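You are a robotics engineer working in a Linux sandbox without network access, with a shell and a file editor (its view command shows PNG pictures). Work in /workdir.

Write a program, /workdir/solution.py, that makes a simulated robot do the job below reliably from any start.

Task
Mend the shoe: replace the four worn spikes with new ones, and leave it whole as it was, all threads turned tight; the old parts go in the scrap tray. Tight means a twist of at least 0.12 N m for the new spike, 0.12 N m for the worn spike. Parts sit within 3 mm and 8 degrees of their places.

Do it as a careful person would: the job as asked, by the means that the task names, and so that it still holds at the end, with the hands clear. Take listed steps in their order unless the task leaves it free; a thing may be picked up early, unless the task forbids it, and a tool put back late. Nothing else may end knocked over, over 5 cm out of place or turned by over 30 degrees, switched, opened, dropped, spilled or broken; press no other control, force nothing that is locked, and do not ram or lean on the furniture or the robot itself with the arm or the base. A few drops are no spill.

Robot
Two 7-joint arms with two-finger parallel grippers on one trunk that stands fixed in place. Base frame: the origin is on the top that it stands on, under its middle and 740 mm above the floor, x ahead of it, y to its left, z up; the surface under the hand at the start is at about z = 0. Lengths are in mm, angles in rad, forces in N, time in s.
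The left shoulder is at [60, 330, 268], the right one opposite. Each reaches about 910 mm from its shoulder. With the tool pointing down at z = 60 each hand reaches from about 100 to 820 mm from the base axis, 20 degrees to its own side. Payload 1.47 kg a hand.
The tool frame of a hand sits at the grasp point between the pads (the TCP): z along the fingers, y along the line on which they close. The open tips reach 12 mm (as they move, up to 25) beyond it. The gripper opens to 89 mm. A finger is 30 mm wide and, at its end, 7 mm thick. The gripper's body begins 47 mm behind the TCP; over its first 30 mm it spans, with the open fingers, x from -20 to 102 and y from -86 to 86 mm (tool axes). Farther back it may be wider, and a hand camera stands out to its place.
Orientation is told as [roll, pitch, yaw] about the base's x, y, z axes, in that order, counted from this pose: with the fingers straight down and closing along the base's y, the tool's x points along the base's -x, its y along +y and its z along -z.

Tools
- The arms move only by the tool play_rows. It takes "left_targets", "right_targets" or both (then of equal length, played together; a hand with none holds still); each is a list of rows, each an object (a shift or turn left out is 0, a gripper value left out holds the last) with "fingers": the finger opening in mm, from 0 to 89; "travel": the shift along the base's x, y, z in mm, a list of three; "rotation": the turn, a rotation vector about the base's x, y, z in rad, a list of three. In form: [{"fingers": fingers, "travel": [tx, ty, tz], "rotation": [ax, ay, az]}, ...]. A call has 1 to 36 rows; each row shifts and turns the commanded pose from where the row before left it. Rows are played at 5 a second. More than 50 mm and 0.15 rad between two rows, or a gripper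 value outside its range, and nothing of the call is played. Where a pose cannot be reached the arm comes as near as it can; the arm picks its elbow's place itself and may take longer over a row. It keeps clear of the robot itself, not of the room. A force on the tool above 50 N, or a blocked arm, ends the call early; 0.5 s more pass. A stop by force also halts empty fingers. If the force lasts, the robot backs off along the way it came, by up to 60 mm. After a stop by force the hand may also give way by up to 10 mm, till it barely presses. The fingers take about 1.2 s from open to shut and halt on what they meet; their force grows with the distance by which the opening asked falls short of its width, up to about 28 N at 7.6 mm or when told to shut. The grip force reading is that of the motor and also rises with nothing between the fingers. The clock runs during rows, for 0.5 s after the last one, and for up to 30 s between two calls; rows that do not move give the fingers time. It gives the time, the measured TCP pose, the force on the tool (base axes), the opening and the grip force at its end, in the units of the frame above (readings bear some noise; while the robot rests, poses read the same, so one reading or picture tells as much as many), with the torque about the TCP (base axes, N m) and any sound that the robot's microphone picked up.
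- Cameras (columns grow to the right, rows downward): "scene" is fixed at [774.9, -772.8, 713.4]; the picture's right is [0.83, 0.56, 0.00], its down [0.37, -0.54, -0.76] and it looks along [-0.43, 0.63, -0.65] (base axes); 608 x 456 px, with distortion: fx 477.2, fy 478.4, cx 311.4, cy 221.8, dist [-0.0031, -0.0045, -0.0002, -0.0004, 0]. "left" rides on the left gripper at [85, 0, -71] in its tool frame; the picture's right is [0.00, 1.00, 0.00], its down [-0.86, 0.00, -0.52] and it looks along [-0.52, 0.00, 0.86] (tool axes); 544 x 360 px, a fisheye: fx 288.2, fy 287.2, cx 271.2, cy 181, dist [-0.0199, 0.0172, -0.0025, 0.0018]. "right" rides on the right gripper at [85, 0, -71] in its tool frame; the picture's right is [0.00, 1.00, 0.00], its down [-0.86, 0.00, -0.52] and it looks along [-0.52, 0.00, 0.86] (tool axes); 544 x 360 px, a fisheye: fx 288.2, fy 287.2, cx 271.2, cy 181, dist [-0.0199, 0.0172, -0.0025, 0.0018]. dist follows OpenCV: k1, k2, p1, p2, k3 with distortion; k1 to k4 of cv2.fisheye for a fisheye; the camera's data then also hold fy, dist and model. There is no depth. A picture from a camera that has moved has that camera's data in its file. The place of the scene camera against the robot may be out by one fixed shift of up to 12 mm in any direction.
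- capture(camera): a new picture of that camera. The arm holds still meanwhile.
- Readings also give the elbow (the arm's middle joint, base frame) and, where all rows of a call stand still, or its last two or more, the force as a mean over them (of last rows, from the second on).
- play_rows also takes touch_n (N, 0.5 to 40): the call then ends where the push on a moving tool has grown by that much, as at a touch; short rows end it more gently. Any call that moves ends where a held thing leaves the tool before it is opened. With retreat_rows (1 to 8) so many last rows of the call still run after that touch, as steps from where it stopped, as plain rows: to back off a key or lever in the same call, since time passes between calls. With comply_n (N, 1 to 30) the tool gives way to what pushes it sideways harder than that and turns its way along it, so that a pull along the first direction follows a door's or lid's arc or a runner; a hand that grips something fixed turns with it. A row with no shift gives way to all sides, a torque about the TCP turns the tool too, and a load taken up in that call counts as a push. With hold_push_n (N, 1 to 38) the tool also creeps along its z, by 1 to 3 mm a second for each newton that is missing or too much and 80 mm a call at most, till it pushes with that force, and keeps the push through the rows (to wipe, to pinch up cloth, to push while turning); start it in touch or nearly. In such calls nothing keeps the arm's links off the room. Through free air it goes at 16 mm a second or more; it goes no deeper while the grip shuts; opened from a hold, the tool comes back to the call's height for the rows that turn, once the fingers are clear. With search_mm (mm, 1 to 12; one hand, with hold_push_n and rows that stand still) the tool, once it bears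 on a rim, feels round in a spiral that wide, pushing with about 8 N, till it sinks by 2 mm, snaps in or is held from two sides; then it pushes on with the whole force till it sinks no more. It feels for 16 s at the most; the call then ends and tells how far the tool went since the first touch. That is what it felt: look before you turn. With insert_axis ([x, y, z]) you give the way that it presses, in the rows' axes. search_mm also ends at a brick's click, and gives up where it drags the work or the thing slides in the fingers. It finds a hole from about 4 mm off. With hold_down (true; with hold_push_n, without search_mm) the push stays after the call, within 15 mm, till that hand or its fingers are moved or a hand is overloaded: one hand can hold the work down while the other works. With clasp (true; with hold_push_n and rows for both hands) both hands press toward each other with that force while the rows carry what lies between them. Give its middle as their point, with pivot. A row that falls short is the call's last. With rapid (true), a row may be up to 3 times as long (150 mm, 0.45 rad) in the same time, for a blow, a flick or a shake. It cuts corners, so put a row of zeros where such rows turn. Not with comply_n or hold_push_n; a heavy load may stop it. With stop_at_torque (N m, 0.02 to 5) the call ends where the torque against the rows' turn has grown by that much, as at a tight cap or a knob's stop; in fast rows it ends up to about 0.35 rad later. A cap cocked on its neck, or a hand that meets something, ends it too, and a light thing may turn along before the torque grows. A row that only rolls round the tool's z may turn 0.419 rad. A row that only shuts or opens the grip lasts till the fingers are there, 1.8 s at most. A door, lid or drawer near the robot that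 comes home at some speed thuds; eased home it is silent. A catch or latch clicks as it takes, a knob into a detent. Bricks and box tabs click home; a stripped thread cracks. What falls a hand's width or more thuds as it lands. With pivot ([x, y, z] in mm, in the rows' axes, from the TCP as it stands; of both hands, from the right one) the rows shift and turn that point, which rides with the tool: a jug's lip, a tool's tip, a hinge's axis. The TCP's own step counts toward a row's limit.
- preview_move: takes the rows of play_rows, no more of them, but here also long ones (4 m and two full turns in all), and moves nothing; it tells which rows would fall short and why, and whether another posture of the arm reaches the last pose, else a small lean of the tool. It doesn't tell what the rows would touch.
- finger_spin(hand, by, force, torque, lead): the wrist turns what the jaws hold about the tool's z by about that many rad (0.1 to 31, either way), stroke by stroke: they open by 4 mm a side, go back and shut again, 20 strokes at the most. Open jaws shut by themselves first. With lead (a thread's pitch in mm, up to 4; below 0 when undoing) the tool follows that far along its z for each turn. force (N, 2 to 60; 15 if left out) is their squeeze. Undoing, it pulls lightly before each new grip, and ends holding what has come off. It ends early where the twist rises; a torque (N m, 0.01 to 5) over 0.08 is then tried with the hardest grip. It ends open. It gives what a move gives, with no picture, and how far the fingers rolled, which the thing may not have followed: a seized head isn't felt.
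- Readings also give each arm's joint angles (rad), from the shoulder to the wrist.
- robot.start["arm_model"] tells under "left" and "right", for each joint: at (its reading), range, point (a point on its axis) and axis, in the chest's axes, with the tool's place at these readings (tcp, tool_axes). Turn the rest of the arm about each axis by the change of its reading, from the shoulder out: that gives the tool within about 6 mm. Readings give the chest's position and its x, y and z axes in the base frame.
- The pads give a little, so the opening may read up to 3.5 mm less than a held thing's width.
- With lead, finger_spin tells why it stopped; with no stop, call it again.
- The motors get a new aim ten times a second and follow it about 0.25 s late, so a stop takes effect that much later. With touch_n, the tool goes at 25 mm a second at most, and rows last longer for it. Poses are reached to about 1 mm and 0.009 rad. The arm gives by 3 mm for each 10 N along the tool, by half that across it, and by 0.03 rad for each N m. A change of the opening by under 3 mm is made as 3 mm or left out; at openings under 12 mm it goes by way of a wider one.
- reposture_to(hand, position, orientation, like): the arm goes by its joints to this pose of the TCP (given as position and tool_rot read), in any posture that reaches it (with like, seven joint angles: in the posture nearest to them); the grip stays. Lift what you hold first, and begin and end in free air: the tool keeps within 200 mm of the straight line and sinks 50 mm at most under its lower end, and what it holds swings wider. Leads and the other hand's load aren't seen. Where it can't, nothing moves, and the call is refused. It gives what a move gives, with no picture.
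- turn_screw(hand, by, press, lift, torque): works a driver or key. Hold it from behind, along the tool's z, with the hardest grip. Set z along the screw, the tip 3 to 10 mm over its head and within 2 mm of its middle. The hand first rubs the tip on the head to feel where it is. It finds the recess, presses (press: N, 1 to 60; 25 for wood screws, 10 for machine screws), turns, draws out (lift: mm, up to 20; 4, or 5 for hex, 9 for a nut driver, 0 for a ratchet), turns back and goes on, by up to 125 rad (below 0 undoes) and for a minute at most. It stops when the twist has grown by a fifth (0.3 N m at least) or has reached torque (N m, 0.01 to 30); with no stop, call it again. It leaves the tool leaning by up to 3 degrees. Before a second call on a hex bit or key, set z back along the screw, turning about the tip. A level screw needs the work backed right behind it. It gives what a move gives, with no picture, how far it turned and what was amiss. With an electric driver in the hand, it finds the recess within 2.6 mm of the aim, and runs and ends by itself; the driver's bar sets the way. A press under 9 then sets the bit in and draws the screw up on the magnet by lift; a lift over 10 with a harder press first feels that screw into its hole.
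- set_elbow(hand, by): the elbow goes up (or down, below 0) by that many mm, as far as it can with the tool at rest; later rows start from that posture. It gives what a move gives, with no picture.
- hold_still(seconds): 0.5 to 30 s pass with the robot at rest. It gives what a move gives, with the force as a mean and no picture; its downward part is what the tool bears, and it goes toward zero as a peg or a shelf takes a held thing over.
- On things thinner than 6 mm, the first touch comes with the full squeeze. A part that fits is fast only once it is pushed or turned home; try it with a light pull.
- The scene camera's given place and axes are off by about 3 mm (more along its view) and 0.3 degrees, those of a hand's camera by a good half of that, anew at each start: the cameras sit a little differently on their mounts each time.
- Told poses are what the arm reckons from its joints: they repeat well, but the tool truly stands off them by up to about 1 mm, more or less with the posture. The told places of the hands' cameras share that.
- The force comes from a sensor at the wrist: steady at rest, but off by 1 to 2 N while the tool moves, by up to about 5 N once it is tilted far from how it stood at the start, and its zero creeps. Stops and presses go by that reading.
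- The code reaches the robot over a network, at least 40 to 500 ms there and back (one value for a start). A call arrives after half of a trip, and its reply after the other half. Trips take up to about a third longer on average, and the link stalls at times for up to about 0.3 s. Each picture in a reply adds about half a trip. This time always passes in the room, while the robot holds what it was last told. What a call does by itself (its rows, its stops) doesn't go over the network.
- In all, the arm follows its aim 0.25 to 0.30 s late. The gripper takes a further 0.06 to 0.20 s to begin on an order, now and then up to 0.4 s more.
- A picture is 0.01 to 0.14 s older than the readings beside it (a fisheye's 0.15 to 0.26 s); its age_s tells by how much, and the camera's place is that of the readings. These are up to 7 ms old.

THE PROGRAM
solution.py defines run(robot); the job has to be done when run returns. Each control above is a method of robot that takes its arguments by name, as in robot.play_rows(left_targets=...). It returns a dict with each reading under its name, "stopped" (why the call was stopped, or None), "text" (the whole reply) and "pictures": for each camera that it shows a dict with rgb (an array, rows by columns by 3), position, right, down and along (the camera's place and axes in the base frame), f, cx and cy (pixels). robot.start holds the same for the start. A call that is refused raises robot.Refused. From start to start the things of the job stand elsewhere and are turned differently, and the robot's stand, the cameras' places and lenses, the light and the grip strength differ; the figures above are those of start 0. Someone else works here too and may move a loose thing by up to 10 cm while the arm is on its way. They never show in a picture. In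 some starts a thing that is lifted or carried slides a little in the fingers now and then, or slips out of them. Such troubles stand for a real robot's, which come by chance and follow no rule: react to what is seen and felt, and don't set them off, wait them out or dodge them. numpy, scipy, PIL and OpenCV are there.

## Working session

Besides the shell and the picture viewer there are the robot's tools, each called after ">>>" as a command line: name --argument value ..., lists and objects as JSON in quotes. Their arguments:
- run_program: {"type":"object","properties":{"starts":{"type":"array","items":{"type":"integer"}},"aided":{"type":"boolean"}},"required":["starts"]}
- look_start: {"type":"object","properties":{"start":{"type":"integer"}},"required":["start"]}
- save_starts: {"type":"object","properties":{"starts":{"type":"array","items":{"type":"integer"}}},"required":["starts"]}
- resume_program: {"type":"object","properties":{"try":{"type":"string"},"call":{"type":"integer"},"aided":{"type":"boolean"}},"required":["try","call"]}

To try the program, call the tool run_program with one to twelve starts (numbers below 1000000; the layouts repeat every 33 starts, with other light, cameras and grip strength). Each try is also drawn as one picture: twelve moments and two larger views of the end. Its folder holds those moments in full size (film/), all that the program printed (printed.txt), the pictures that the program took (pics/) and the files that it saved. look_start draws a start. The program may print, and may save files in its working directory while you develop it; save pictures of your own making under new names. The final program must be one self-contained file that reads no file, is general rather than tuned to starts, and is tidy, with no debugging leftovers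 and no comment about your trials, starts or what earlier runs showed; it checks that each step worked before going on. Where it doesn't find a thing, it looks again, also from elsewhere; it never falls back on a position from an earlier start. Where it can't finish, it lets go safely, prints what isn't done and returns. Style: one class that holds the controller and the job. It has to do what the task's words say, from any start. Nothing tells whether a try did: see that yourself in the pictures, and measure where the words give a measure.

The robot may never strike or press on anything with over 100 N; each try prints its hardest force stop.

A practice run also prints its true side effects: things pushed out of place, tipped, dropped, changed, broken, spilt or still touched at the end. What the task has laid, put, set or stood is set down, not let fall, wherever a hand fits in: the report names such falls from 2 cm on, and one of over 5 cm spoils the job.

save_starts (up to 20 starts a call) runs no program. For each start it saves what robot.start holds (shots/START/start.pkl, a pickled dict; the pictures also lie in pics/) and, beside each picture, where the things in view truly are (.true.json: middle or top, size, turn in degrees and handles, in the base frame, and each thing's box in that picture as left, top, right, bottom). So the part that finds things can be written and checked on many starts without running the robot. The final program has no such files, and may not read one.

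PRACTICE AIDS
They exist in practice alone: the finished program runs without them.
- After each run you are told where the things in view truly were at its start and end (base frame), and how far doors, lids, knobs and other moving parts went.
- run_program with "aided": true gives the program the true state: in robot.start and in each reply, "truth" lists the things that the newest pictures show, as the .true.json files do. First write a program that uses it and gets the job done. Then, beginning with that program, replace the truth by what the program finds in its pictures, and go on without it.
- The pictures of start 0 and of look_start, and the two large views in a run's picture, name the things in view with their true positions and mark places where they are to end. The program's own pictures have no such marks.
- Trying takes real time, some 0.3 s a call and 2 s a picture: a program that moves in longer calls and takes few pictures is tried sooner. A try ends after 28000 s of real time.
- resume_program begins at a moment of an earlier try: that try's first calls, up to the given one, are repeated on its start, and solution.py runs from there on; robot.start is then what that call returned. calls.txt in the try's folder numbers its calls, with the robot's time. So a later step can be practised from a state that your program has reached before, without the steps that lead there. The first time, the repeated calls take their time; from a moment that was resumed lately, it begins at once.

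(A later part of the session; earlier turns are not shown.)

```bash
cd /workdir && cat src/c_class.py
```

```text
class Cobbler:
    """The controller and the job."""

    def __init__(self, robot):
        self.robot, self.readings = robot, robot.start
        self.arms = {hand: model_arm(robot.start, hand) for hand in HANDS}
        self.hand_balls = hand_balls(OPEN)
        self.random = np.random.default_rng(0)
        self.hand = None            # the hand at work; the other one is parked
        self.parking = {}           # hand -> joint angles
        self.trail = {hand: [] for hand in HANDS}  # the postures through which each arm last travelled
        self.upward = False         # whether the tool comes from straight above, or else along the fingers
        self.held = None            # the spike in the hand: its kind and its pose in the tool frame
        self.shoe = None            # pose of the shoe
        self.sightings = []         # of spikes in their sockets, to place the shoe and the cameras
        self.corrections = {camera: np.eye(4) for camera in ("scene", *HANDS)}
        self.seen = {}              # socket -> what the pictures last showed in it
        self.state = {}             # socket -> "sound", "worn", "empty", "started", "amiss" or "tight"
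        self.worn = []              # the sockets that held worn spikes
        self.able = {}              # socket -> the hands that can work on it
        self.boxes = {"tray": None, "block": None}
        self.box_error = {}         # how far each of these two may be off
        self.loose = {"new": [], "worn": []}
        self.scrapped = []          # where worn spikes lie, in the tray's frame
        self.target = None          # where the spike lies that the hand is after
        self.last_place = None      # where a spike last left the hand
        self.turned = Counter()     # socket -> how far its new spike has been screwed in
        self.tries, self.failures = Counter(), Counter()  # by the step's name
        self.checked = False        # whether the work has been looked over since the last step
        self.missed = []            # places where a spike was not got
        self.variety = 0.05         # scatter on the prices, so that a step that failed is tried another way

    # ------------------------------------------------------------------------------------------ the room

    def joints(self, hand):
        return np.array(self.readings[hand + "_joint angles"])

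    def tool(self, hand=None):
        hand = hand or self.hand
        turn = Rotation.from_euler("xyz", self.readings[hand + "_tool_rot"]).as_rotvec()
        return pose_at(self.readings[hand + "_position"], turn) @ FINGERS_DOWN

    def socket_at(self, socket, height=SEATED):
        return carry(self.shoe, (*SOCKETS[socket], height))

    def box_solid(self, kind, top=None):
        length, width, height = TRAY_SIZE if kind == "tray" else BLOCK_SIZE
        if self.boxes[kind] is None:
            return np.empty((0, 8))
        return placed([(0, 0, 0, length / 2, width / 2, 0, 0, top or height)], self.boxes[kind])

    def solids(self):
        """All that the arms have to stay off, but for the bench, the mast and each other."""
        solids = [STAND, [(*arm.shoulder[:2], 0, 0, 0, 64, 0, 14) for arm in self.arms.values()],
                  placed([*SHOE, *FOOT_PLATE, *KEEP_OUT], self.shoe), self.box_solid("block"),
                  placed([(x, y, 0, 0, 0, SPIKE_RADIUS, SOLE, SEATED + 7) for x, y in SOCKETS], self.shoe),
                  self.box_solid("tray", TRAY_FLOOR)]
        if self.boxes["tray"] is not None:
            length, width, height = TRAY_SIZE[0] / 2 - 3, TRAY_SIZE[1] / 2 - 3, TRAY_SIZE[2]
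            walls = [wall for side in (1, -1) for wall in ((side * length, 0, 0, 0, width, 4, 0, height),
                                                           (0, side * width, 0, length, 0, 4, 0, height))]
            solids.append(placed(walls, self.boxes["tray"]))
        solids += [[(x, y, 0, 0, 0, SPIKE_RADIUS, 0, round(z) + 8)] for x, y, z in self.loose["new"]
                   if self.target is None or distance(self.target, (x, y, z)) > 15]
        return np.concatenate(solids)

    def floors(self, point):
        """The heights at which a thing can rest at this spot, from the top down."""
        under = np.concatenate([placed([*SHOE, *FOOT_PLATE], self.shoe), self.box_solid("block"),
                                self.box_solid("tray", TRAY_FLOOR)])
        return sorted({0.0} | {solid[7] for solid in under if outline_distance(point, solid) < 0}, reverse=True)

    def on_bench(self, points, border=0):
        return outline_distance(points, placed(BENCH, self.shoe)[0]) < -border

    def model_fingers(self, opening):
        self.hand_balls = hand_balls(opening)
        for arm in self.arms.values():
            arm.centres[arm.link == 7, :3] = carry(arm.tool, self.hand_balls[:, :3])

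    def balls(self, hand, joints):
        arm = self.arms[hand]
        return np.c_[ball_centres(arm, joints[None])[0], arm.radius]

    def other_arm(self, hand):
        """The mast, and the other arm as it will stand while this hand works."""
        other = HANDS[hand == "left"]
        joints = self.parking.get(other) if other == self.hand else None
        return np.concatenate([MAST, self.balls(other, self.joints(other) if joints is None else joints)])

    def spare(self, centres, radius, margin, robot_balls, travelling):
        """The least room that rows of balls have beyond their margins; on the way, margins are wider."""
        room = np.minimum(solid_distance(centres, self.solids()), centres[..., 2] - 28 * travelling) - radius
        own = ball_distance(centres, robot_balls) - radius
        if travelling:
            return np.minimum(room - np.maximum(margin, 12), own - 37).min(-1)
        return np.minimum((room - margin) * np.where(margin < 4, 6, 1), own - 17).min(-1)

    def hand_spare(self, poses, travelling=False):
        centres = self.hand_balls[:, :3] @ poses[:, :3, :3].swapaxes(1, 2) + poses[:, None, :3, 3]
        posts = [self.balls(hand, self.joints(hand))[self.arms[hand].link == 0] for hand in HANDS]
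        return self.spare(centres, self.hand_balls[:, 3], self.hand_balls[:, 4], np.concatenate([MAST, *posts]), travelling)

    def arm_spare(self, hand, joints, travelling=False, last_link=7):
        """Room to spare in rows of postures: from the room, the robot itself and the joints' ends."""
        arm = self.arms[hand]
        centres = ball_centres(arm, joints).astype(np.float32)
        some, (a, b) = (arm.link >= 2) & (arm.link <= last_link), arm.pairs
        return np.min([
            self.spare(centres[:, some], arm.radius[some], arm.margin[some], self.other_arm(hand), travelling),
            (distance(centres[:, a], centres[:, b]) - arm.radius[a] - arm.radius[b] - 8 - 8 * (arm.link[a] == 7)).min(1),
            120 * (np.minimum(joints - arm.limits[0], arm.limits[1] - joints).min(1) - 0.12),
            60 * (elbow_rise(arm, joints) + 0.1),
            950 - centres[..., 2].max(1)], axis=0)

    # ------------------------------------------------------------------------------------------ planning

    def plan(self, options, hands, approach=True):
        """Postures for the options, cheapest first; hands maps hands to prices.

        An option has a tool pose and a price, and may list the poses that the tool then goes through.
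        With approach, the tool has to come to its pose out of free air, along the fingers or from above.
        """
        if not options:
            return []
        spare = self.hand_spare(np.array([option.pose for option in options]), not approach)
        extras = crowding(spare) + self.variety * self.random.random(len(spare))
        options = [amended(option, upward=upward, price=option.price + extra + 0.3 * upward)
                   for option, room, extra in zip(options, spare, extras) if room >= 0
                   for upward in (False, True) if not upward or approach and option.pose[2, 2] > -0.95]
        options.sort(key=lambda option: option.price)
        plans = []
        for first in range(0, len(options), 24):
            batch = options[first:first + 24]
            for hand, extra in hands.items():
                extra += 1.5 * (hand != self.hand)
                if not plans or min(plan.price for plan in plans) > batch[0].price + extra + 1.0:
                    plans += [amended(batch[row], hand=hand, entry=entry, price=batch[row].price + extra + price)
                              for row, entry, price in zip(*self.postures(hand, batch, approach))]
        return sorted(plans, key=lambda plan: plan.price)

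    def postures(self, hand, options, approach):
        """Indices of the options that suit the hand, the postures in free air to start from, and their prices."""
        arm, present = self.arms[hand], self.joints(hand)
        paths = np.array([[option.pose, *getattr(option, "then", ())] for option in options])
        poses, upward = paths[:, 0], np.array([option.upward for option in options])
        seeds = seed_postures(arm, poses, present)
        index = np.repeat(np.arange(len(poses)), seeds.shape[1])
        joints, reached = reach(arm, seeds.reshape(-1, 7), poses[index], 22)
        joints = wrapped(joints)
        kept = reached & np.all((joints > arm.limits[0]) & (joints < arm.limits[1]), axis=1)
        if not kept.any():
            return (), (), ()
        index, joints = index[kept], joints[kept]
        spare = self.arm_spare(hand, joints, not approach)

        def follow(joints, rows, goals):
            moved, reached = reach(arm, joints[rows], goals, 2)
            smooth = np.abs(moved - joints[rows])[:, :6].max(1) < 0.25
            spare[rows] = np.minimum(spare[rows], np.where(reached & smooth, self.arm_spare(hand, moved), -1))
            joints[rows] = moved

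        onward = joints.copy()
        for step in range(1, paths.shape[1]):
            rows = np.flatnonzero(spare >= 0)
            if len(rows):
                follow(onward, rows, paths[index[rows], step])
        confined = np.full(len(index), approach)
        for back in range(20, 221, 20):
            rows = np.flatnonzero((spare >= 0) & confined)
            if len(rows):
                follow(joints, rows, drawn_back(poses[index[rows]], back, upward[index[rows]]))
                if back >= HOVER:
                    confined[rows] = self.arm_spare(hand, joints[rows], True) < (6 if back < 140 else 0)
        kept = (spare >= 0) & ~confined
        return index[kept], joints[kept], crowding(spare[kept]) + 0.3 * joint_way(present, joints[kept])

    def route(self, goal, wanted):
        """Postures through which the working arm gets to the goal with the wanted room to spare, or None.

        Trees of free moves grow from both ends till they meet; near a tight end less room will do.
        """
        hand, limits = self.hand, self.arms[self.hand].limits
        ends = np.array([self.joints(hand), goal])
        at_ends = self.arm_spare(hand, ends, True) - 2

        def advance(a, b):
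            """b if the move is free, else the last roomy posture on the way."""
            way = np.linspace(a, b, int(np.abs(b - a) @ LEVERS / 25) + 2)
            needed = np.minimum(wanted, (at_ends + 0.06 * np.abs(way[:, None] - ends) @ LEVERS).min(1))
            best = a
            for part in np.array_split(np.arange(len(way)), len(way) // 24 + 1):
                for index, surplus in zip(part, self.arm_spare(hand, way[part], True) - needed[part]):
                    if surplus < 0:
                        return best
                    best = way[index] if surplus > 4 else best
            return b

        def grow(tree, toward):
            chain = tree[np.argmin(joint_way(np.array([chain[-1] for chain in tree]), toward))]
            tree.append(chain + [advance(chain[-1], toward)])
            return tree[-1]

        def aims():
            yield goal
            for posture in self.trail[hand][::-1]:
                yield from (posture, posture)
            for spread in (0.25, 0.5, 0.8, 1.2, 0.5, 1.2):
                some = ends[0] + self.random.uniform(-0.2, 1.2, (500, 1)) * (goal - ends[0])
                some = some + self.random.normal(0, spread, some.shape)
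                some = some[np.all((some > limits[0]) & (some < limits[1]), axis=1)]
                yield from some[self.arm_spare(hand, some, True) > wanted + 8][:50] if len(some) else ()

        trees = [[ends[0]]], [[ends[1]]]
        for turn, aim in enumerate(aims()):
            one = grow(trees[turn % 2], aim)
            other = grow(trees[1 - turn % 2], one[-1])
            if other[-1] is one[-1]:
                chain, stops = other + one[::-1] if turn % 2 else one + other[::-1], []
                while len(chain) > 1:
                    skip = next(k for k in range(len(chain) - 1, 0, -1) if k == 1 or advance(chain[0], chain[k]) is chain[k])
                    chain = chain[skip:]
                    stops.append(chain[0])
                return stops
        return None

    # -------------------------------------------------------------------------------------------- moving

    def take_readings(self, readings):
        self.readings = readings
        if self.held and readings[self.hand + "_grip_width"] < 17:
            self.held, self.last_place = None, self.tool()[:3, 3] * (1, 1, 0) + STEM_END * UP
            raise RuntimeError("the spike has slipped out of the fingers")

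    def play(self, rows, all_the_way=True, **feel):
        """Play rows; tells whether they ended on the touch or twist asked for, and raises on any other stop."""
        if rows[-1].get("fingers"):
            self.held = None
        self.take_readings(self.robot.play_rows(**{self.hand + "_targets": rows}, **feel))
        stopped = self.readings["stopped"]
        if stopped and not feel.keys() & {"touch_n", "stop_at_torque", "search_mm"}:
            raise RuntimeError(stopped)
        if all_the_way and "out of reach" in self.readings["text"]:
            raise RuntimeError("the arm fell short")
        return bool(stopped)

    def rows_to(self, goal, step):
        shift, turn = difference(goal, self.tool())
        count = int(max(np.linalg.norm(shift) / step, np.linalg.norm(turn) / 0.14)) + 1
        return [{"travel": (shift / count).tolist(), "rotation": (turn / count).tolist()}] * count

    def move(self, goal, exact=False, step=20, **feel):
        """Straight to a pose, unless that would swing the arm into something."""
        rows = self.rows_to(goal, step)
        pose, track = self.tool(), [self.joints(self.hand)[None]]
        for row in rows:
            pose = pose_at(pose[:3, 3] + row["travel"], row["rotation"]) @ shifted(pose, -pose[:3, 3])
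            track.append(reach(self.arms[self.hand], track[-1], pose[None], 2)[0])
        spare = self.arm_spare(self.hand, np.concatenate(track), last_link=6)
        if spare.min() < min(-7, spare[0] - 1):
            raise RuntimeError("the arm has no room for a move")
        self.play(rows, **feel)
        if exact and distance(self.tool()[:3, 3], goal[:3, 3]) > 1.1:
            self.play(self.rows_to(goal, 20))

    def feel_toward(self, goal, expected, force=3.0):
        """Slowly to a pose; tells whether the tool met something first.

        A touch that comes farther from the pose than expected counts only if it comes again at the same place.
        """
        left = np.inf
        while self.play(self.rows_to(goal, 1.5), touch_n=force):
            before, left = left, distance(self.tool()[:3, 3], goal[:3, 3])
            if left <= expected or left > before - 0.8:
                return True
        return False

    def twist(self, angle, per_row, **feel):
        """Turn the tool about the vertical, rising or sinking with the thread."""
        count = int(np.ceil(abs(angle) / per_row))
        row = {"rotation": [0, 0, angle / count], "travel": [0, 0, angle / count * PITCH / (2 * np.pi)]}
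        return self.play([row] * count, **feel)

    def shut(self):
        self.play([{"fingers": 0}])
        if not 20 < self.readings[self.hand + "_grip_width"] < 29:
            raise RuntimeError("the fingers didn't close on a spike's rim")

    def release(self):
        self.model_fingers(OPEN)
        self.play([{"fingers": OPEN}])

    def backed(self, pose, distance):
        return drawn_back(pose, distance, self.upward)

    def withdraw(self):
        """Draw the tool back into free air, the way it came."""
        start, joints, way = self.tool(), self.joints(self.hand)[None], 0
        while way < 220 and self.arm_spare(self.hand, joints, True)[0] < 6:
            joints, reached = reach(self.arms[self.hand], joints, self.backed(start, way + 20)[None], 3)
            if not reached[0] or self.arm_spare(self.hand, joints, last_link=6)[0] < -7 and way >= 20:
                break
            if way >= HOVER and self.arm_spare(self.hand, joints)[0] < 0:
                break
            way += 20
        if way:
            self.play(self.rows_to(self.backed(start, way), 20), all_the_way=False)

    def swing(self, goal):
        """By the joints to a posture, in legs that keep the tool near a straight line; tells whether it got there."""
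        arm = self.arms[self.hand]
        legs = [(self.joints(self.hand), goal)]
        while legs:
            start, end = legs.pop()
            poses = tool_poses(arm, np.linspace(start, end, 15))
            way = poses[:, :3, 3]
            if distance(way, np.linspace(way[0], way[-1], 15)).max() > 110 or way[:, 2].min() < way[[0, -1], 2].min() - 25:
                legs += [((start + end) / 2, end), (start, (start + end) / 2)]
                continue
            angles = Rotation.from_matrix((poses[-1] @ FINGERS_DOWN)[:3, :3]).as_euler("xyz")
            try:
                self.take_readings(self.robot.reposture_to(hand=self.hand, position=way[-1].tolist(),
                                                           orientation=angles.tolist(), like=end.tolist()))
            except self.robot.Refused:
                return False
            if self.readings["stopped"]:
                raise RuntimeError(self.readings["stopped"])
            if distance(*ball_centres(arm, np.array([self.joints(self.hand), end]))).max() > 45:
                return False
        return True

    def travel(self, goals):
        """Take the working arm to the first of some postures to which there is a way; returns its index."""
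        distinct = []
        for index, goal in enumerate(goals):
            if len(distinct) < 4 and all(joint_way(goals[other], goal) > 0.5 for other in distinct):
                distinct.append(index)
        for wanted, index in product((12, 2), distinct):
            start, stops = self.joints(self.hand), self.route(goals[index], wanted)
            if stops is not None and all(self.swing(stop) for stop in stops):
                self.trail[self.hand] = [start, *stops]
                return index
        raise RuntimeError("there is no free way for the arm")

    def go(self, plans):
        """Take up the best plan: change hands if need be, and bring the arm to where the approach begins."""
        if not plans:
            raise RuntimeError("no hand can get there")
        if plans[0].hand != self.hand:
            self.park()
            self.hand = plans[0].hand
        plans = [plan for plan in plans if plan.hand == self.hand]
        plan = plans[self.travel([plan.entry for plan in plans])]
        self.upward = plan.upward
        return plan

    def park(self):
        """Fold the working arm away from the shoe and from the other arm, as far as the room allows."""
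        hand, present = self.hand, self.joints(self.hand)
        arm, other = self.arms[hand], self.arms[HANDS[hand == "left"]]
        base, lean, upper, elbow = self.random.uniform((-2.7, -0.7, -1.0, 1.2), (2.7, 0.6, 1.0, 2.6), (2500, 4)).T
        postures = np.transpose([base, lean, upper, elbow, 0 * base, np.clip(np.pi - elbow - lean, 0.5, 2.2),
                                 0 * base + np.clip(present[6], -2.5, 2.5)])
        spare = self.arm_spare(hand, postures, True)
        postures, spare = postures[spare > 8], spare[spare > 8]
        centres = ball_centres(arm, postures)
        busy = np.concatenate([carry(self.shoe, [(x, 0, 0) for x in (-350, -150, 50, 200)]), [other.shoulder]])
        nearness = np.maximum(0, 1 - distance(centres[:, :, None, :2], busy[:, :2]).min(2) / 550)
        sockets = carry(self.shoe, np.c_[SOCKETS, np.zeros(len(SOCKETS))])
        beside = (distance(centres[:, :, None, :2], sockets[:, :2]).min(2) - arm.radius)[:, arm.link > 0].min(1)
        prices = (25 * (nearness ** 2).mean(1) + 30 * crowding(beside / 3) + 0.45 * joint_way(present, postures)
                  + crowding(spare / 3) / 2
                  + np.maximum(0, 300 - tool_poses(arm, postures)[:, 2, 3]) / 50)
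        self.travel(postures[np.argsort(prices)])
        self.parking[hand] = self.joints(hand)

    def free_hands(self):
        return {self.hand: 0} if self.held else dict.fromkeys(HANDS, 0)
```

```bash
cd /workdir && cat src/b_vision.py
```

```text
# ------------------------------------------------------------------------------------------------ vision

def project(view, points):
    """Pixels (column, row) of points."""
    x, y, z = np.moveaxis((np.asarray(points, float) - view.pose[:3, 3]) @ view.pose[:3, :3], -1, 0)
    k = view.dist
    if view.fisheye:
        off = np.hypot(x, y) + 1e-9
        angle = np.arctan2(off, z)
        scale = angle * np.polyval([k[3], k[2], k[1], k[0], 1], angle ** 2) / off
    else:
        z = np.maximum(z, 1)
        scale = np.polyval([k[4], k[1], k[0], 1], np.minimum((x ** 2 + y ** 2) / z ** 2, 2)) / z
    return np.stack([view.matrix[0, 2] + view.matrix[0, 0] * x * scale,
                     view.matrix[1, 2] + view.matrix[1, 1] * y * scale], -1)


def rays(view, pixels):
    undistort = cv2.fisheye.undistortPoints if view.fisheye else cv2.undistortPoints
    flat = undistort(np.array(pixels, float).reshape(-1, 1, 2), view.matrix, view.dist).reshape(-1, 2)
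    return (unit(np.c_[flat, np.ones(len(flat))]) @ view.pose[:3, :3].T).reshape(*np.shape(pixels)[:-1], 3)


def at_height(view, pixels, height):
    """Where the pixels' rays come down to a height; very far away if they don't."""
    ways, origin = rays(view, pixels), view.pose[:3, 3]
    return origin + ways * ((height - origin[2]) / np.minimum(ways[..., 2:], -1e-3))


def in_frame(view, points, border):
    pixels = project(view, points)
    return np.all((pixels >= border) & (pixels < np.array(view.size) - border), axis=-1)


def coarse_pixels(view):
    return np.stack(np.meshgrid(*(np.arange(1.5, length, 4) for length in view.size)), -1)


def full_size(view, coarse):
    return cv2.resize(coarse.astype(np.float32), view.size, interpolation=cv2.INTER_LINEAR)


def read_picture(camera, picture, correction):
    """A view: the camera's data, and masks of the colours once the bench has been made grey."""
    told = pose_at(picture["position"])
    told[:3, :3] = np.transpose([picture["right"], picture["down"], picture["along"]])
    matrix = np.array([[picture["f"], 0, picture["cx"]], [0, picture.get("fy", picture["f"]), picture["cy"]], [0, 0, 1]])
    fisheye = picture.get("model") == "fisheye"
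    view = Record(camera=camera, told=told, pose=told @ correction, matrix=matrix, fisheye=fisheye,
                  dist=np.array(picture.get("dist", np.zeros(5)), float), size=picture["rgb"].shape[1::-1])
    image = cv2.GaussianBlur(picture["rgb"].astype(np.float32) / 255, (0, 0), 0.6)
    _, saturation, value = cv2.split(cv2.cvtColor(image, cv2.COLOR_RGB2HSV))
    nearby = distance(at_height(view, coarse_pixels(view), 0), (300, 0, 0)) < 700
    grey = (saturation < 0.3) & (value > 0.15) & (value < 0.9) & (full_size(view, nearby) > 0.5)
    if grey.sum() > 2000:
        image /= np.median(image[grey] / image[grey].mean(1, keepdims=True), axis=0)
    hue, saturation, value = cv2.split(cv2.cvtColor(image, cv2.COLOR_RGB2HSV))
    hue = (hue + 180) % 360 - 180
    by_light = partial(np.interp, value, (0.05, 0.1, 0.17, 0.3, 0.5))  # shadow makes colours deeper and redder
    leather = (hue > 19) & (saturation < 0.69) & (value < 0.58)
    orange = ((hue > by_light((4, 6.5, 9, 10.5, 10.5))) & (hue < by_light((18, 19, 21, 23, 26))) & ~leather
              & (saturation > by_light((0.75, 0.68, 0.6, 0.56, 0.56))) & (value > 0.03))
    tan = (hue > 24) & (hue < 47) & (saturation > by_light((0.5, 0.43, 0.36, 0.28, 0.25))) & (value > 0.05) & ~orange
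    red = (hue > -12) & (hue <= 10.5) & (saturation > 0.3) & (value > 0.1) & ~orange
    clean = lambda mask: cv2.medianBlur(mask.astype(np.uint8), 3) > 0
    view.masks = {"new": clean(orange), "worn": clean(tan), "block": clean(tan), "tray": clean(red)}
    return view


def blobs(view, mask, height):
    """The patches of a mask as (point at that height, area in square mm across the line of sight)."""
    _, _, stats, centres = cv2.connectedComponentsWithStats(mask.astype(np.uint8))
    kept = np.flatnonzero(stats[1:, cv2.CC_STAT_AREA] >= 12) + 1
    if not len(kept):
        return []
    centres = centres[kept]
    points, middle = at_height(view, centres, height), rays(view, centres)
    spread = np.linalg.norm(np.cross(rays(view, centres + (1, 0)) - middle, rays(view, centres + (0, 1)) - middle), axis=1)
    return list(zip(points, stats[kept, cv2.CC_STAT_AREA] * spread * distance(points, view.pose[:3, 3]) ** 2))


def shape_of(kind):
    """Convex parts whose union is the thing's coloured body, and a spike's metal stem."""
    def drum(radius, bottom, top):
        return [(radius * np.cos(a), radius * np.sin(a), z) for a in np.arange(16) * np.pi / 8 for z in (bottom, top)]

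    stem = []
    if kind in PRONG_TOP:
        prong = [(r, side * half, z) for side in (1, -1)
                 for z, half, radii in ((0, 3.4, (7.5, 12.2)), (PRONG_TOP[kind], 2.3, (9.2, 12.2))) for r in radii]
        parts = [drum(12, -2.5, 2.5)] + [carry(pose_at(turn=k * np.pi / 3 * UP), prong) for k in range(6)]
        stem = drum(3.5, -STEM_END, -2.5)
    else:
        half = np.array(TRAY_SIZE if kind == "tray" else BLOCK_SIZE) / 2
        parts = [[half * corner for corner in product((-1, -0.5, 0, 0.5, 1), (-1, -0.5, 0, 0.5, 1), (-1, 1))]]
    ends = np.cumsum([0] + [len(part) for part in parts])
    return Record(points=np.array([point for part in parts + [stem] for point in part]),
                  parts=[slice(a, b) for a, b in zip(ends, ends[1:])], stem=slice(ends[-1], None) if stem else None)


SHAPES = {kind: shape_of(kind) for kind in ("new", "worn", "tray", "block")}


def lowest_point(kind, pose):
    return carry(pose, SHAPES[kind].points)[:, 2].min()


def cut_patch(view, kind, pose, known):
    """The part of a view round a thing, scaled to a handy size; known masks the pixels that count."""
    pixels = project(view, carry(pose, SHAPES[kind].points))
    pad = 0.3 * np.ptp(pixels, axis=0).max() + 3
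    left, top = np.clip(pixels.min(0) - pad, 0, np.array(view.size) - 4).astype(int)
    right, bottom = np.clip(pixels.max(0) + pad, (left + 4, top + 4), view.size).astype(int)
    size = np.maximum(np.array([right - left, bottom - top]) * 64 // max(right - left, bottom - top, 40), 4)
    crop = lambda mask: cv2.resize(mask[top:bottom, left:right].astype(np.float32), size, interpolation=cv2.INTER_AREA)
    return Record(view=view, corner=np.array([left, top]), zoom=size / (right - left, bottom - top), size=size,
                  seen=crop(view.masks[kind]), known=crop(known) > 0.9)


def silhouette(patch, kind, pose, swell=1.0):
    shape, fine = SHAPES[kind], 4
    pixels = project(patch.view, carry(pose, shape.points * swell))
    pixels = np.clip(((pixels + 0.5 - patch.corner) * patch.zoom * fine - 0.5) * 8, -1e5, 1e5).astype(np.int32)
    canvas = np.zeros(patch.size[::-1] * fine, np.uint8)
    for part in shape.parts:
        cv2.fillConvexPoly(canvas, cv2.convexHull(pixels[part]), 255, shift=3)
    if shape.stem and (patch.view.pose[:3, 3] - pose[:3, 3]) @ pose[:3, 2] < 0:
        cv2.fillConvexPoly(canvas, cv2.convexHull(pixels[shape.stem]), 0, shift=3)
    return cv2.resize(canvas, patch.size, interpolation=cv2.INTER_AREA).astype(np.float32) / 255


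def fit_pose(patches, kind, guess, slack, axes=np.eye(3), rounds=8):
    """Move a thing till its silhouettes match; gives the pose and the share that still doesn't match.

    slack tells how far the guess may be off: along the three axes, about them, and about its own z.
    """
    slack = np.append(slack, 0.03)
    free, nudge = np.flatnonzero(slack), np.array([0.5 if kind in PRONG_TOP else 3] * 3 + [0.05] * 4 + [0.02])

    def drawn(change):
        pose = pose_at(turn=axes @ change[3:6]) @ guess @ pose_at(turn=change[6] * UP)
        pose[:3, 3] = guess[:3, 3] + axes @ change[:3]
        return pose, [silhouette(patch, kind, pose, 1 + change[7]) for patch in patches]

    def errors(change):
        misses = [cv2.GaussianBlur((image - patch.seen) * patch.known, (0, 0), 1.0).ravel()
                  for image, patch in zip(drawn(change)[1], patches)]
        return np.concatenate(misses + [0.7 * change[free] / slack[free]])

    change = np.zeros(8)
    error = errors(change)
    for _ in range(rounds):
        slopes = np.transpose([(errors(change + nudge * (np.arange(8) == k)) - error) / nudge[k] for k in free])
        step = np.zeros(8)
        step[free] = np.linalg.solve(slopes.T @ slopes, -slopes.T @ error)
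        trials = [(errors(change + share * step), change + share * step) for share in (2.5, 1, 0.4)]
        better, moved = min(trials, key=lambda trial: trial[0] @ trial[0])
        if better @ better > 0.995 * error @ error:
            break
        error, change = better, moved
    pose, images = drawn(change)
    wrong = sum((np.abs(image - patch.seen) * patch.known).sum() for image, patch in zip(images, patches))
    whole = sum((np.maximum(image, patch.seen) * patch.known).sum() for image, patch in zip(images, patches))
    return Record(pose=pose, misfit=(wrong + 5) / (whole + 5))


def best_fit(patches, kind, guesses, slack, axes=np.eye(3)):
    """Try every guess briefly and finish the most promising ones."""
    misfit = lambda fit: fit.misfit
    fits = sorted((fit_pose(patches, kind, guess, slack, axes, 3) for guess in guesses), key=misfit)
    return min((fit_pose(patches, kind, fit.pose, slack, axes) for fit in fits[:1 + len(fits) // 12]), key=misfit)


def spun(pose, count=3):
    """A spike's pose with its prongs set in some different ways."""
    return [pose @ pose_at(turn=k * np.pi / 3 / count * UP) for k in range(count)]


def match_sole(view):
    """The shoe's pose that puts most of its sockets under spikes in this view, and their number."""
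    found = [(point[:2], kind) for kind in PRONG_TOP for point, area in blobs(view, view.masks[kind], SEATED + 1)
             if 180 < area < 900 and distance(point, 0) < 1200]
    spots = np.array([point for point, _ in found])
    best = (0, None)
    for (a, kind), (b, _) in combinations(found, 2):
        for first, second in permutations(SOCKETS, 2) if kind == "new" else ():
            if abs(distance(a, b) - distance(first, second)) > 9:
                continue
            turn = np.arctan2(*(b - a)[::-1]) - np.arctan2(*(second - first)[::-1])
            pose = pose_at((*(a + b) / 2, 0), turn * UP) @ pose_at((*-(first + second) / 2, 0))
            misses = distance(carry(pose, np.c_[SOCKETS, np.zeros(8)])[:, None, :2], spots).min(1)
            score = np.maximum(0, 1 - (misses / 12) ** 2).sum()
            if score > best[0]:
                best = (score, pose)
    return best


# ------------------------------------------------------------------------------------ gripping a spike

def upright_in(inside):
    """Whether a spike, posed in the tool frame, is held so that it can be screwed in."""
    return inside[2, 2] < -np.cos(0.14) and abs(inside[0, 3]) < 4 and inside[2, 3] > TIP - BITE - 3


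def put_downs(kind, inside):
    """Ways to set a held spike on a floor, best first: (price, the tool's pitch, its height over the floor).

    The price grows with the fall and, for a new spike, with the number of grips that righting it will take.
    """
    righting = np.arctan2(inside[0, 2], -inside[2, 2])
    ways = []
    for pitch in np.append(PITCHES, np.clip(righting, PITCHES.min(), PITCHES.max())):
        tool = tool_pose((0, 0, 0), 0, pitch)
        spike = tool @ inside
        under_spike, under_pads = -lowest_point(kind, spike), TIP * np.cos(pitch) + 15 * abs(np.sin(pitch)) + 1.5
        price = 0.4 * abs(pitch) + 0.2 * max(0, under_pads - under_spike)
        if kind == "new":
            price += np.interp(np.degrees(tilt(spike)), (0, 12, 22, 55, 75, 104, 120), (0, 1, 3, 3.3, 6, 6.3, 10))
        ways.append((price, pitch, max(under_spike, under_pads)))
    return sorted(ways)


def grips(kind, spike, floor):
    """Ways to take a spike by its rim, priced by what will be left to do with it."""
    lean = np.arctan2(spike[1, 2], spike[0, 2])
    level = abs(spike[2, 2]) > np.cos(0.2)
    skews = np.arange(-5, 7) * np.pi / 12 if tilt(spike) < TIPPED + 0.1 else (0, 0.25, -0.25)
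    groups = [(0, np.arange(24) * np.pi / 12)] if level else [
        (min(5 * abs(skew), 1.5), [lean + side + skew]) for side in (0, np.pi) for skew in skews]
    options = []
    for (skew_price, yaws), pitch, aside in product(groups, PITCHES, (0, 6, -6)):
        tool = tool_pose((0, 0, 0), yaws[0], pitch)
        bite = BITE + 2 * (1 - (tool[:3, 2] @ spike[:3, 2]) ** 2) * (not level)
        if pitch:
            # Leant over, the pads' lower corner has to stay off the floor, so the spike sits near that corner.
            limit = (spike[2, 3] - floor - 2 - bite * np.cos(pitch)) / abs(np.sin(pitch)) - 15
            if limit < -12 or aside and np.sign(pitch) * aside > limit:
                continue
            aside = np.sign(pitch) * min(np.sign(pitch) * aside, limit)
        inside = np.linalg.inv(tool) @ spike
        inside[:3, 3] = (aside, 0, TIP - bite)
        ready = kind == "new" and upright_in(inside)
        rest = 6 * (np.pi - tilt(inside)) if ready else 2 + put_downs(kind, inside)[0][0]
        for yaw in yaws:
            pose = tool_pose(spike[:3, 3], yaw, pitch) @ pose_at(-inside[:3, 3])
            options.append(Record(pose=pose, price=rest + skew_price + 0.6 * abs(pitch) + 0.04 * abs(aside)))
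    return options


def stands_behind(spot):
    """Ways to stand the shut fingers just off the floor behind a spike, each facing it from one of 24 sides."""
    tip = np.array(list(product(np.linspace(-15, 15, 21), np.linspace(-7, 7, 11), np.linspace(TIP - 21, TIP, 15))))
    options = []
    for step, pitch, roll in product(range(24), PITCHES, (0, 0.25, -0.25, 0.5, -0.5)):
        tool = tool_pose((0, 0, 0), step * np.pi / 12, pitch, roll)
        points = carry(tool, tip)
        lowest = points[:, 2].min()
        for side in (step + 6, step + 18) if roll else range(step, step + 24, 6):
            ahead, across = direction(side * np.pi / 12), direction((side + 6) * np.pi / 12)
            toe, face, overhang = (points[points[:, 2] < lowest + height] for height in (2.5, 6, 11))
            front, middle = (toe @ ahead).max(), ((face @ across).max() + (face @ across).min()) / 2
            price = 0.4 * abs(pitch) + abs(roll) + 0.04 * ((overhang @ ahead).max() - front)
            for gap, aside in product((2, 0), (0, 3, -3)):
                shift = spot - (front + SPIKE_RADIUS + gap) * ahead + (aside - middle) * across + (3 - lowest) * UP
                options.append(Record(pose=shifted(tool, shift), side=side, price=price + 0.3 * (2 - gap + abs(aside))))
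    return options


def amended(record, **changes):
    return Record(**{**vars(record), **changes})


def crowding(spare):
    """The price of having only this much room to spare."""
    return 1.5 * np.exp(-np.maximum(spare, 0) / 12)


def joint_way(a, b):
    return np.linalg.norm((b - a) * (1, 1, 1, 1, 0.7, 0.7, 0.4), axis=-1)
```

```bash
cd /workdir && cat src/d_looking.py
```

```text
    # ------------------------------------------------------------------------------------------- looking

    def capture(self, camera):
        time.sleep(0.3)  # a picture is older than the readings
        return read_picture(camera, self.robot.capture(camera=camera)["pictures"][camera], self.corrections[camera])

    def look(self, camera=None):
        view = self.capture(camera or self.hand)
        self.study(view)
        return view

    def look_at(self, point, unlike=(), ranges=(210, 270, 340), hands=None):
        """Bring a hand's camera to see a point, from another side than the views in unlike."""
        hands = hands or self.free_hands()
        options, along = [], np.arange(20.0, 200, 12)
        blockers = np.concatenate([placed(SHOE, self.shoe), STAND])
        posts = np.concatenate([MAST] + [self.balls(hand, self.joints(hand))[self.arms[hand].link < 2] for hand in HANDS])
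        for yaw, pitch, roll in product(np.arange(12) * np.pi / 6, (0, -0.3, -0.6, 0.35, 0.8), (0, 0.5, -0.5)):
            tool = tool_pose((0, 0, 0), yaw, pitch, roll)
            way = tool[:3, :3] @ (-0.34, 0, 0.94)
            line = point - along[:, None] * way
            clear = np.minimum(solid_distance(line, blockers), ball_distance(line, posts)) - np.minimum(16, along / 2)
            price = 0.6 * abs(pitch) + 0.8 * abs(roll) + np.clip(-clear.min(), 0, 16) / 2
            price += sum(4 * max(0, 1 - distance(way, unit(point - view.pose[:3, 3])) / 0.7) for view in unlike)
            options += [Record(pose=shifted(tool, point - far * way - tool[:3, :3] @ LENS), price=price + far / 130)
                        for far in ranges]
        self.go(self.plan(options, hands, approach=False))
        return self.look()

    def study(self, view):
        """Bring all that is known of the shoe and the loose things up to date with a view."""
        view.depth = self.depth_map(view)
        self.track_sockets(view)
        for kind in self.boxes:
            self.track_box(view, kind)
        self.track_loose(view, "new")
        self.track_scrap(view)
        if self.strays():
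            self.track_loose(view, "worn")

    def depth_map(self, view):
        """How far each pixel's ray gets before the robot or the shoe is in its way."""
        origin, ways = view.pose[:3, 3], rays(view, coarse_pixels(view))
        balls = [MAST] + [self.balls(hand, self.joints(hand)) for hand in HANDS]
        if self.held:
            balls.append([(*(self.tool() @ self.held.inside)[:3, 3], 18)])
        balls = np.concatenate(balls)
        balls = balls[distance(balls[:, :3], origin) > balls[:, 3] + 22]
        ahead = ways @ (balls[:, :3] - origin).T
        hit = (ahead > 0) & (distance(balls[:, :3], origin) ** 2 - ahead ** 2 < (balls[:, 3] + 4) ** 2)
        depth = np.where(hit, ahead, 9999).min(-1)
        solids = np.concatenate([placed(SHOE, self.shoe), STAND])
        for height in (SOLE - 1, 120, 100, 80, 60, 40):
            far = (height - origin[2]) / np.minimum(ways[..., 2], -1e-3)
            inside = (far > 0) & (solid_distance(origin + far[..., None] * ways, solids) <= 0)
            depth = np.where(inside, np.minimum(depth, far), depth)
        return cv2.resize(depth.astype(np.float32), view.size, interpolation=cv2.INTER_NEAREST)

    def unhidden(self, view, points, border=8):
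        columns, rows = np.clip(project(view, points), 0, np.array(view.size) - 1).astype(int).T
        return in_frame(view, points, border) & (view.depth[rows, columns] > distance(points, view.pose[:3, 3]) - 25)

    def plain_to_see(self, view, point):
        return self.unhidden(view, point + ROUND_ABOUT).all()

    def without_spikes(self, view, known, points):
        """A mask less the pixels that spikes at these points take up."""
        known = known.astype(np.uint8)
        for point in points:
            if in_frame(view, point, -60):
                cv2.fillConvexPoly(known, cv2.convexHull(project(view, point + 1.3 * SHAPES["new"].points).astype(np.int32)), 0)
        return known > 0

    def spike_patch(self, view, kind, point):
        others = [other for other in self.loose[kind] + [self.socket_at(socket) for socket in range(len(SOCKETS))]
                  if distance(other, point) > 22]
        known = view.depth > distance(point, view.pose[:3, 3]) - 25
        return cut_patch(view, kind, pose_at(point), self.without_spikes(view, known, others))

    def track_sockets(self, view):
        """Note what sits in each socket, then place the shoe and the cameras by all spikes seen so far."""
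        found = [(point, kind) for kind in PRONG_TOP for point, area in blobs(view, view.masks[kind], SEATED) if area > 150]
        for socket in range(len(SOCKETS)):
            place = self.socket_at(socket)
            if unit(view.pose[:3, 3] - place)[2] < 0.45 or not self.plain_to_see(view, place):
                continue
            fits = []
            for kind in PRONG_TOP:
                start = min([point for point, other in found if other == kind and distance(point, place) < 20],
                            key=lambda point: distance(point, place), default=None)
                for point in () if start is None else (start, place):
                    fit = best_fit([self.spike_patch(view, kind, place)], kind, spun(pose_at(point), 2), (8, 8, 0, 0, 0, 0, 1))
                    fits.append((fit.misfit, kind, fit.pose[:3, 3]))
                    if fit.misfit < 0.15:
                        break
            misfit, kind, point = min(fits, key=lambda fit: fit[0], default=(1, None, None))
            if misfit < 0.45:
                self.seen[socket] = kind
            if misfit < 0.17 and self.state.get(socket) not in ("empty", "started", "amiss"):
                far = distance(point, view.pose[:3, 3])
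                self.sightings.append(Record(camera=view.camera, told=view.told, socket=socket, error=0.2 + far / 400 + 5 * misfit,
                                             way=unit(carry(np.linalg.inv(view.pose), point))))
        if self.sightings:
            self.adjust()
            view.pose = view.told @ self.corrections[view.camera]

    def adjust(self):
        cameras = list(self.corrections)
        which, told, ways, sockets, errors = (np.array(column) for column in zip(*(
            (cameras.index(seen.camera), seen.told, seen.way, seen.socket, seen.error) for seen in self.sightings)))
        errors *= np.where(np.arange(len(errors))[::-1] < 12, 1, 1.6)  # the newest share the arm's present error
        slack = np.concatenate([[30, 30, 0.1]] + [[7] * 3 + [0.005] * 3 if camera == "scene" else [1.3] * 3 + [0.003] * 3
                                                  for camera in cameras])

        def unpacked(values):
            values = values * slack
            return (self.shoe @ pose_at((*values[:2], 0), values[2] * UP),
                    np.array([pose_at(six[:3], six[3:]) for six in values[3:].reshape(-1, 6)]))

        def misses(values):
            shoe, corrections = unpacked(values)
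            poses = told @ corrections[which]
            spikes = carry(shoe, np.c_[SOCKETS[sockets], np.full(len(sockets), SEATED)])
            miss = np.cross(np.einsum("nab,nb->na", poses[:, :3, :3], ways), spikes - poses[:, :3, 3])
            return np.append(miss / errors[:, None], values)

        self.shoe, corrections = unpacked(least_squares(misses, np.zeros(len(slack)), loss="soft_l1", f_scale=2).x)
        self.corrections = dict(zip(cameras, corrections))

    def track_box(self, view, kind):
        """Follow the tray or the block, either of which may have been moved."""
        old, middle = self.boxes[kind], SHAPES[kind].points[:, 2].max()
        origin, ground = view.pose[:3, 3], at_height(view, coarse_pixels(view), middle)
        near = self.on_bench(ground) & (distance(ground, self.socket_at(3, 0)) < 650)
        known = (full_size(view, near) > 0.5) & (view.depth > full_size(view, distance(ground, origin)) - 25)
        if kind == "tray":
            known &= cv2.dilate(view.masks["worn"].astype(np.uint8), np.ones((5, 5))) == 0
        shown = lambda pose: self.unhidden(view, carry(pose, SHAPES[kind].points)).mean()

        def error(pose):
            sight = origin - pose[:3, 3]
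            return (1.5 + np.linalg.norm(sight) / 150) / max(unit(sight)[2] * shown(pose) ** 2, 0.01)

        patches = [(area, point) for point, area in blobs(view, view.masks[kind] & known, middle) if area > 3500]
        fit = None
        if old is not None and error(old) < 60:
            fit = fit_pose([cut_patch(view, kind, old, known)], kind, old, (15, 15, 0, 0, 0, 0.2, 0))
            if fit.misfit > 0.6 and error(old) < 25:
                self.boxes[kind] = None
        elif old is not None:
            patches = [(area, point) for area, point in patches if distance(point, old[:3, 3]) > 90]
        if patches and (fit is None or fit.misfit > 0.2 / shown(old)):
            point = max(patches, key=lambda patch: patch[0])[1]
            turn = heading(self.shoe if old is None else old)
            guesses = [pose_at(point, (turn + k * np.pi / 6) * UP) for k in (0, 1, -1, 2, -2, 3)]
            fit = best_fit([cut_patch(view, kind, guesses[0], known)], kind, guesses, (60, 60, 0, 0, 0, 0.5, 0))
        if fit is not None and fit.misfit < 0.25 and error(fit.pose) < 90:
            doubt = error(fit.pose) * (1 + 4 * fit.misfit)
            if (self.boxes[kind] is None or doubt < 1.3 * self.box_error[kind]
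                    or distance(fit.pose[:3, 3], old[:3, 3]) > doubt + self.box_error[kind]):
                self.boxes[kind], self.box_error[kind] = fit.pose, doubt

    def spikes_about(self, view, kind):
        """The spikes of one kind in a view that are neither in the shoe nor in the hand, as (point, floor)."""
        origin = view.pose[:3, 3]
        taken = [self.socket_at(socket) for socket in range(len(SOCKETS)) if self.state.get(socket) != "empty"]
        taken += [(self.tool() @ self.held.inside)[:3, 3]] if self.held else []
        share = lambda floor: (origin[2] - floor - STEM_END) / (origin[2] - STEM_END)
        for point, area in blobs(view, view.masks[kind], STEM_END):
            way = unit(point - origin)
            if way[2] > -0.35 or np.linalg.norm(np.cross(taken - origin, way), axis=1).min() < 18:
                continue
            floor = next(floor for floor in (SOLE, BLOCK_SIZE[2], TRAY_FLOOR, 0.0)
                         if floor in self.floors(origin + share(floor) * (point - origin)))
            point, area = origin + share(floor) * (point - origin), area * share(floor) ** 2
            if 150 < area < 1300 and self.on_bench(point) and self.unhidden(view, point[None], 0)[0]:
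                yield point, floor

    def track_loose(self, view, kind):
        """Renew the list of spikes of one kind that lie about; worn ones have the colour of the block."""
        off_block = lambda point: all(outline_distance(point, solid) > 5 for solid in self.box_solid("block"))
        found = [point for point, floor in self.spikes_about(view, kind)
                 if kind == "new" or floor != TRAY_FLOOR and off_block(point)]
        self.loose[kind] = found + [old for old in self.loose[kind] if not self.plain_to_see(view, old)
                                    and all(distance(old, point) > 28 for point in found)]

    def track_scrap(self, view):
        """Renew the list of worn spikes that lie in the tray."""
        def gone(point):
            sight = view.pose[:3, 3] - point
            if np.linalg.norm(sight) > 450 or unit(sight)[2] < 0.6 or not self.plain_to_see(view, point):
                return False
            columns, rows = project(view, point + ROUND_ABOUT).astype(int).T
            return not view.masks["worn"][rows, columns].any()

        tray = self.boxes["tray"]
        if tray is None:
            return
        self.scrapped = [spot for spot in self.scrapped if not gone(carry(tray, spot))]
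        for point, floor in self.spikes_about(view, "worn"):
            spot = carry(np.linalg.inv(tray), point)
            if (floor == TRAY_FLOOR and self.strays() and self.plain_to_see(view, point)
                    and all(distance(spot, other) > 20 for other in self.scrapped)):
                self.scrapped.append(spot)

    def search(self, found, what):
        """Look about, from more and more places, till found() holds."""
        spots = [(x, side * 70) for x in (-200, -40) for side in (1, -1)] + [(70, 0), (200, 0), (-330, 0), (-480, 0)]
        spots += [(x, side * 240) for x in (-330, -80, 170) for side in (1, -1)] + [(400, 0)]
        spots = list(carry(self.shoe, [(x, y, STEM_END) for x, y in spots]))
        if self.last_place is not None:
            spots = [self.last_place] + sorted(spots, key=lambda spot: distance(spot, self.last_place))
        if not found():
            self.look("scene")
        for spot in spots:
            if found():
                return
            try:
                self.look_at(spot, ranges=(300, 380))
            except (RuntimeError, self.robot.Refused) as trouble:
                print(f"Looking for {what}: {trouble}.")
                self.withdraw()
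        if not found():
            raise RuntimeError(f"{what} is nowhere to be seen")

    def locate(self, kind, near, views):
        """The pose of the loose spike nearest to a point, and the height of what it rests on."""
        point = min(self.loose[kind], key=lambda point: distance(point, near), default=None)
        if point is None or distance(point, near) > 45:
            raise RuntimeError("the spike isn't where it was seen")
        patches = [self.spike_patch(view, kind, point) for view in views]
        slack = (8, 8, 1 if len(views) == 1 else 6, 0.3, 0.3, 0.3, 1)
        fit = best_fit(patches, kind, spun(pose_at(point)), slack[:3] + (0.04, 0.04, 0, 1))
        if fit.misfit > 0.065:
            turns = [angle * direction(side) for angle in (TIPPED, 1.0, 1.57, 2.15)
                     for side in np.arange(8) * np.pi / 4] + [(np.pi, 0, 0)]
            guesses = [guess for turn in turns for guess in spun(pose_at(point, turn), 2)]
            toppled = best_fit(patches, kind, guesses, slack)
            if toppled.misfit < 0.8 * fit.misfit - 0.005:
                fit = toppled
        if tilt(fit.pose) < 1.5 * TIPPED:  # so near to upright, it either stands or rests on its rim
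            excess = tilt(fit.pose) - TIPPED * round(tilt(fit.pose) / TIPPED)
            righting = pose_at(turn=excess * unit(np.cross(fit.pose[:3, 2], UP) + 1e-9))
            fit.pose[:3, :3] = righting[:3, :3] @ fit.pose[:3, :3]
        low = lowest_point(kind, fit.pose)
        fit.floor = min({0.0, *self.floors(fit.pose[:3, 3])}, key=lambda floor: abs(floor - low))
        if abs(fit.floor - low) < 5:
            way = fit.pose[:3, 3] - views[-1].pose[:3, 3]
            fit.pose = shifted(fit.pose, way * (fit.floor - low) / way[2])
        self.loose[kind] = [fit.pose[:3, 3] if other is point else other for other in self.loose[kind]]
        return fit

    def look_in_hand(self):
        """See whether the new spike has slid or turned between the pads, as far as one camera can tell."""
        view, tool = self.look(), self.tool()
        spike = tool @ self.held.inside
        sight = spike[:3, 3] - view.pose[:3, 3]
        beside = (rays(view, coarse_pixels(view)) * np.linalg.norm(sight) - sight) @ tool[:3, 1]
        between = full_size(view, np.abs(beside) < SPIKE_RADIUS + 1.5) > 0.5  # the pads mirror the spike
        others = self.loose["new"] + [self.socket_at(socket) for socket, state in self.state.items() if state in ("tight", "sound")]
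        patches = [cut_patch(view, "new", spike, self.without_spikes(view, between, others))]
        axes = np.transpose([unit(np.cross(tool[:3, 1], sight)), tool[:3, 1], unit(sight)])
        slack = (4, 1, 0, 0, 0.1, 0, 1)
        fit = best_fit(patches, "new", spun(spike), slack, axes)
        if fit.misfit > 0.12:
            guesses = [guess for angle in np.arange(1, 12) * np.pi / 6 for guess in spun(shifted(
                pose_at(turn=angle * axes[:, 1]) @ shifted(spike, -spike[:3, 3]), spike[:3, 3]), 2)]
            turned = best_fit(patches, "new", guesses, slack, axes)
            fit = turned if turned.misfit < 0.6 * fit.misfit else fit
        moved = distance(fit.pose[:3, 3], spike[:3, 3]) > 3 or distance(fit.pose[:3, 2], spike[:3, 2]) > 0.15
        if moved and fit.misfit < 0.2:
            self.held.inside = np.linalg.inv(tool) @ fit.pose
```

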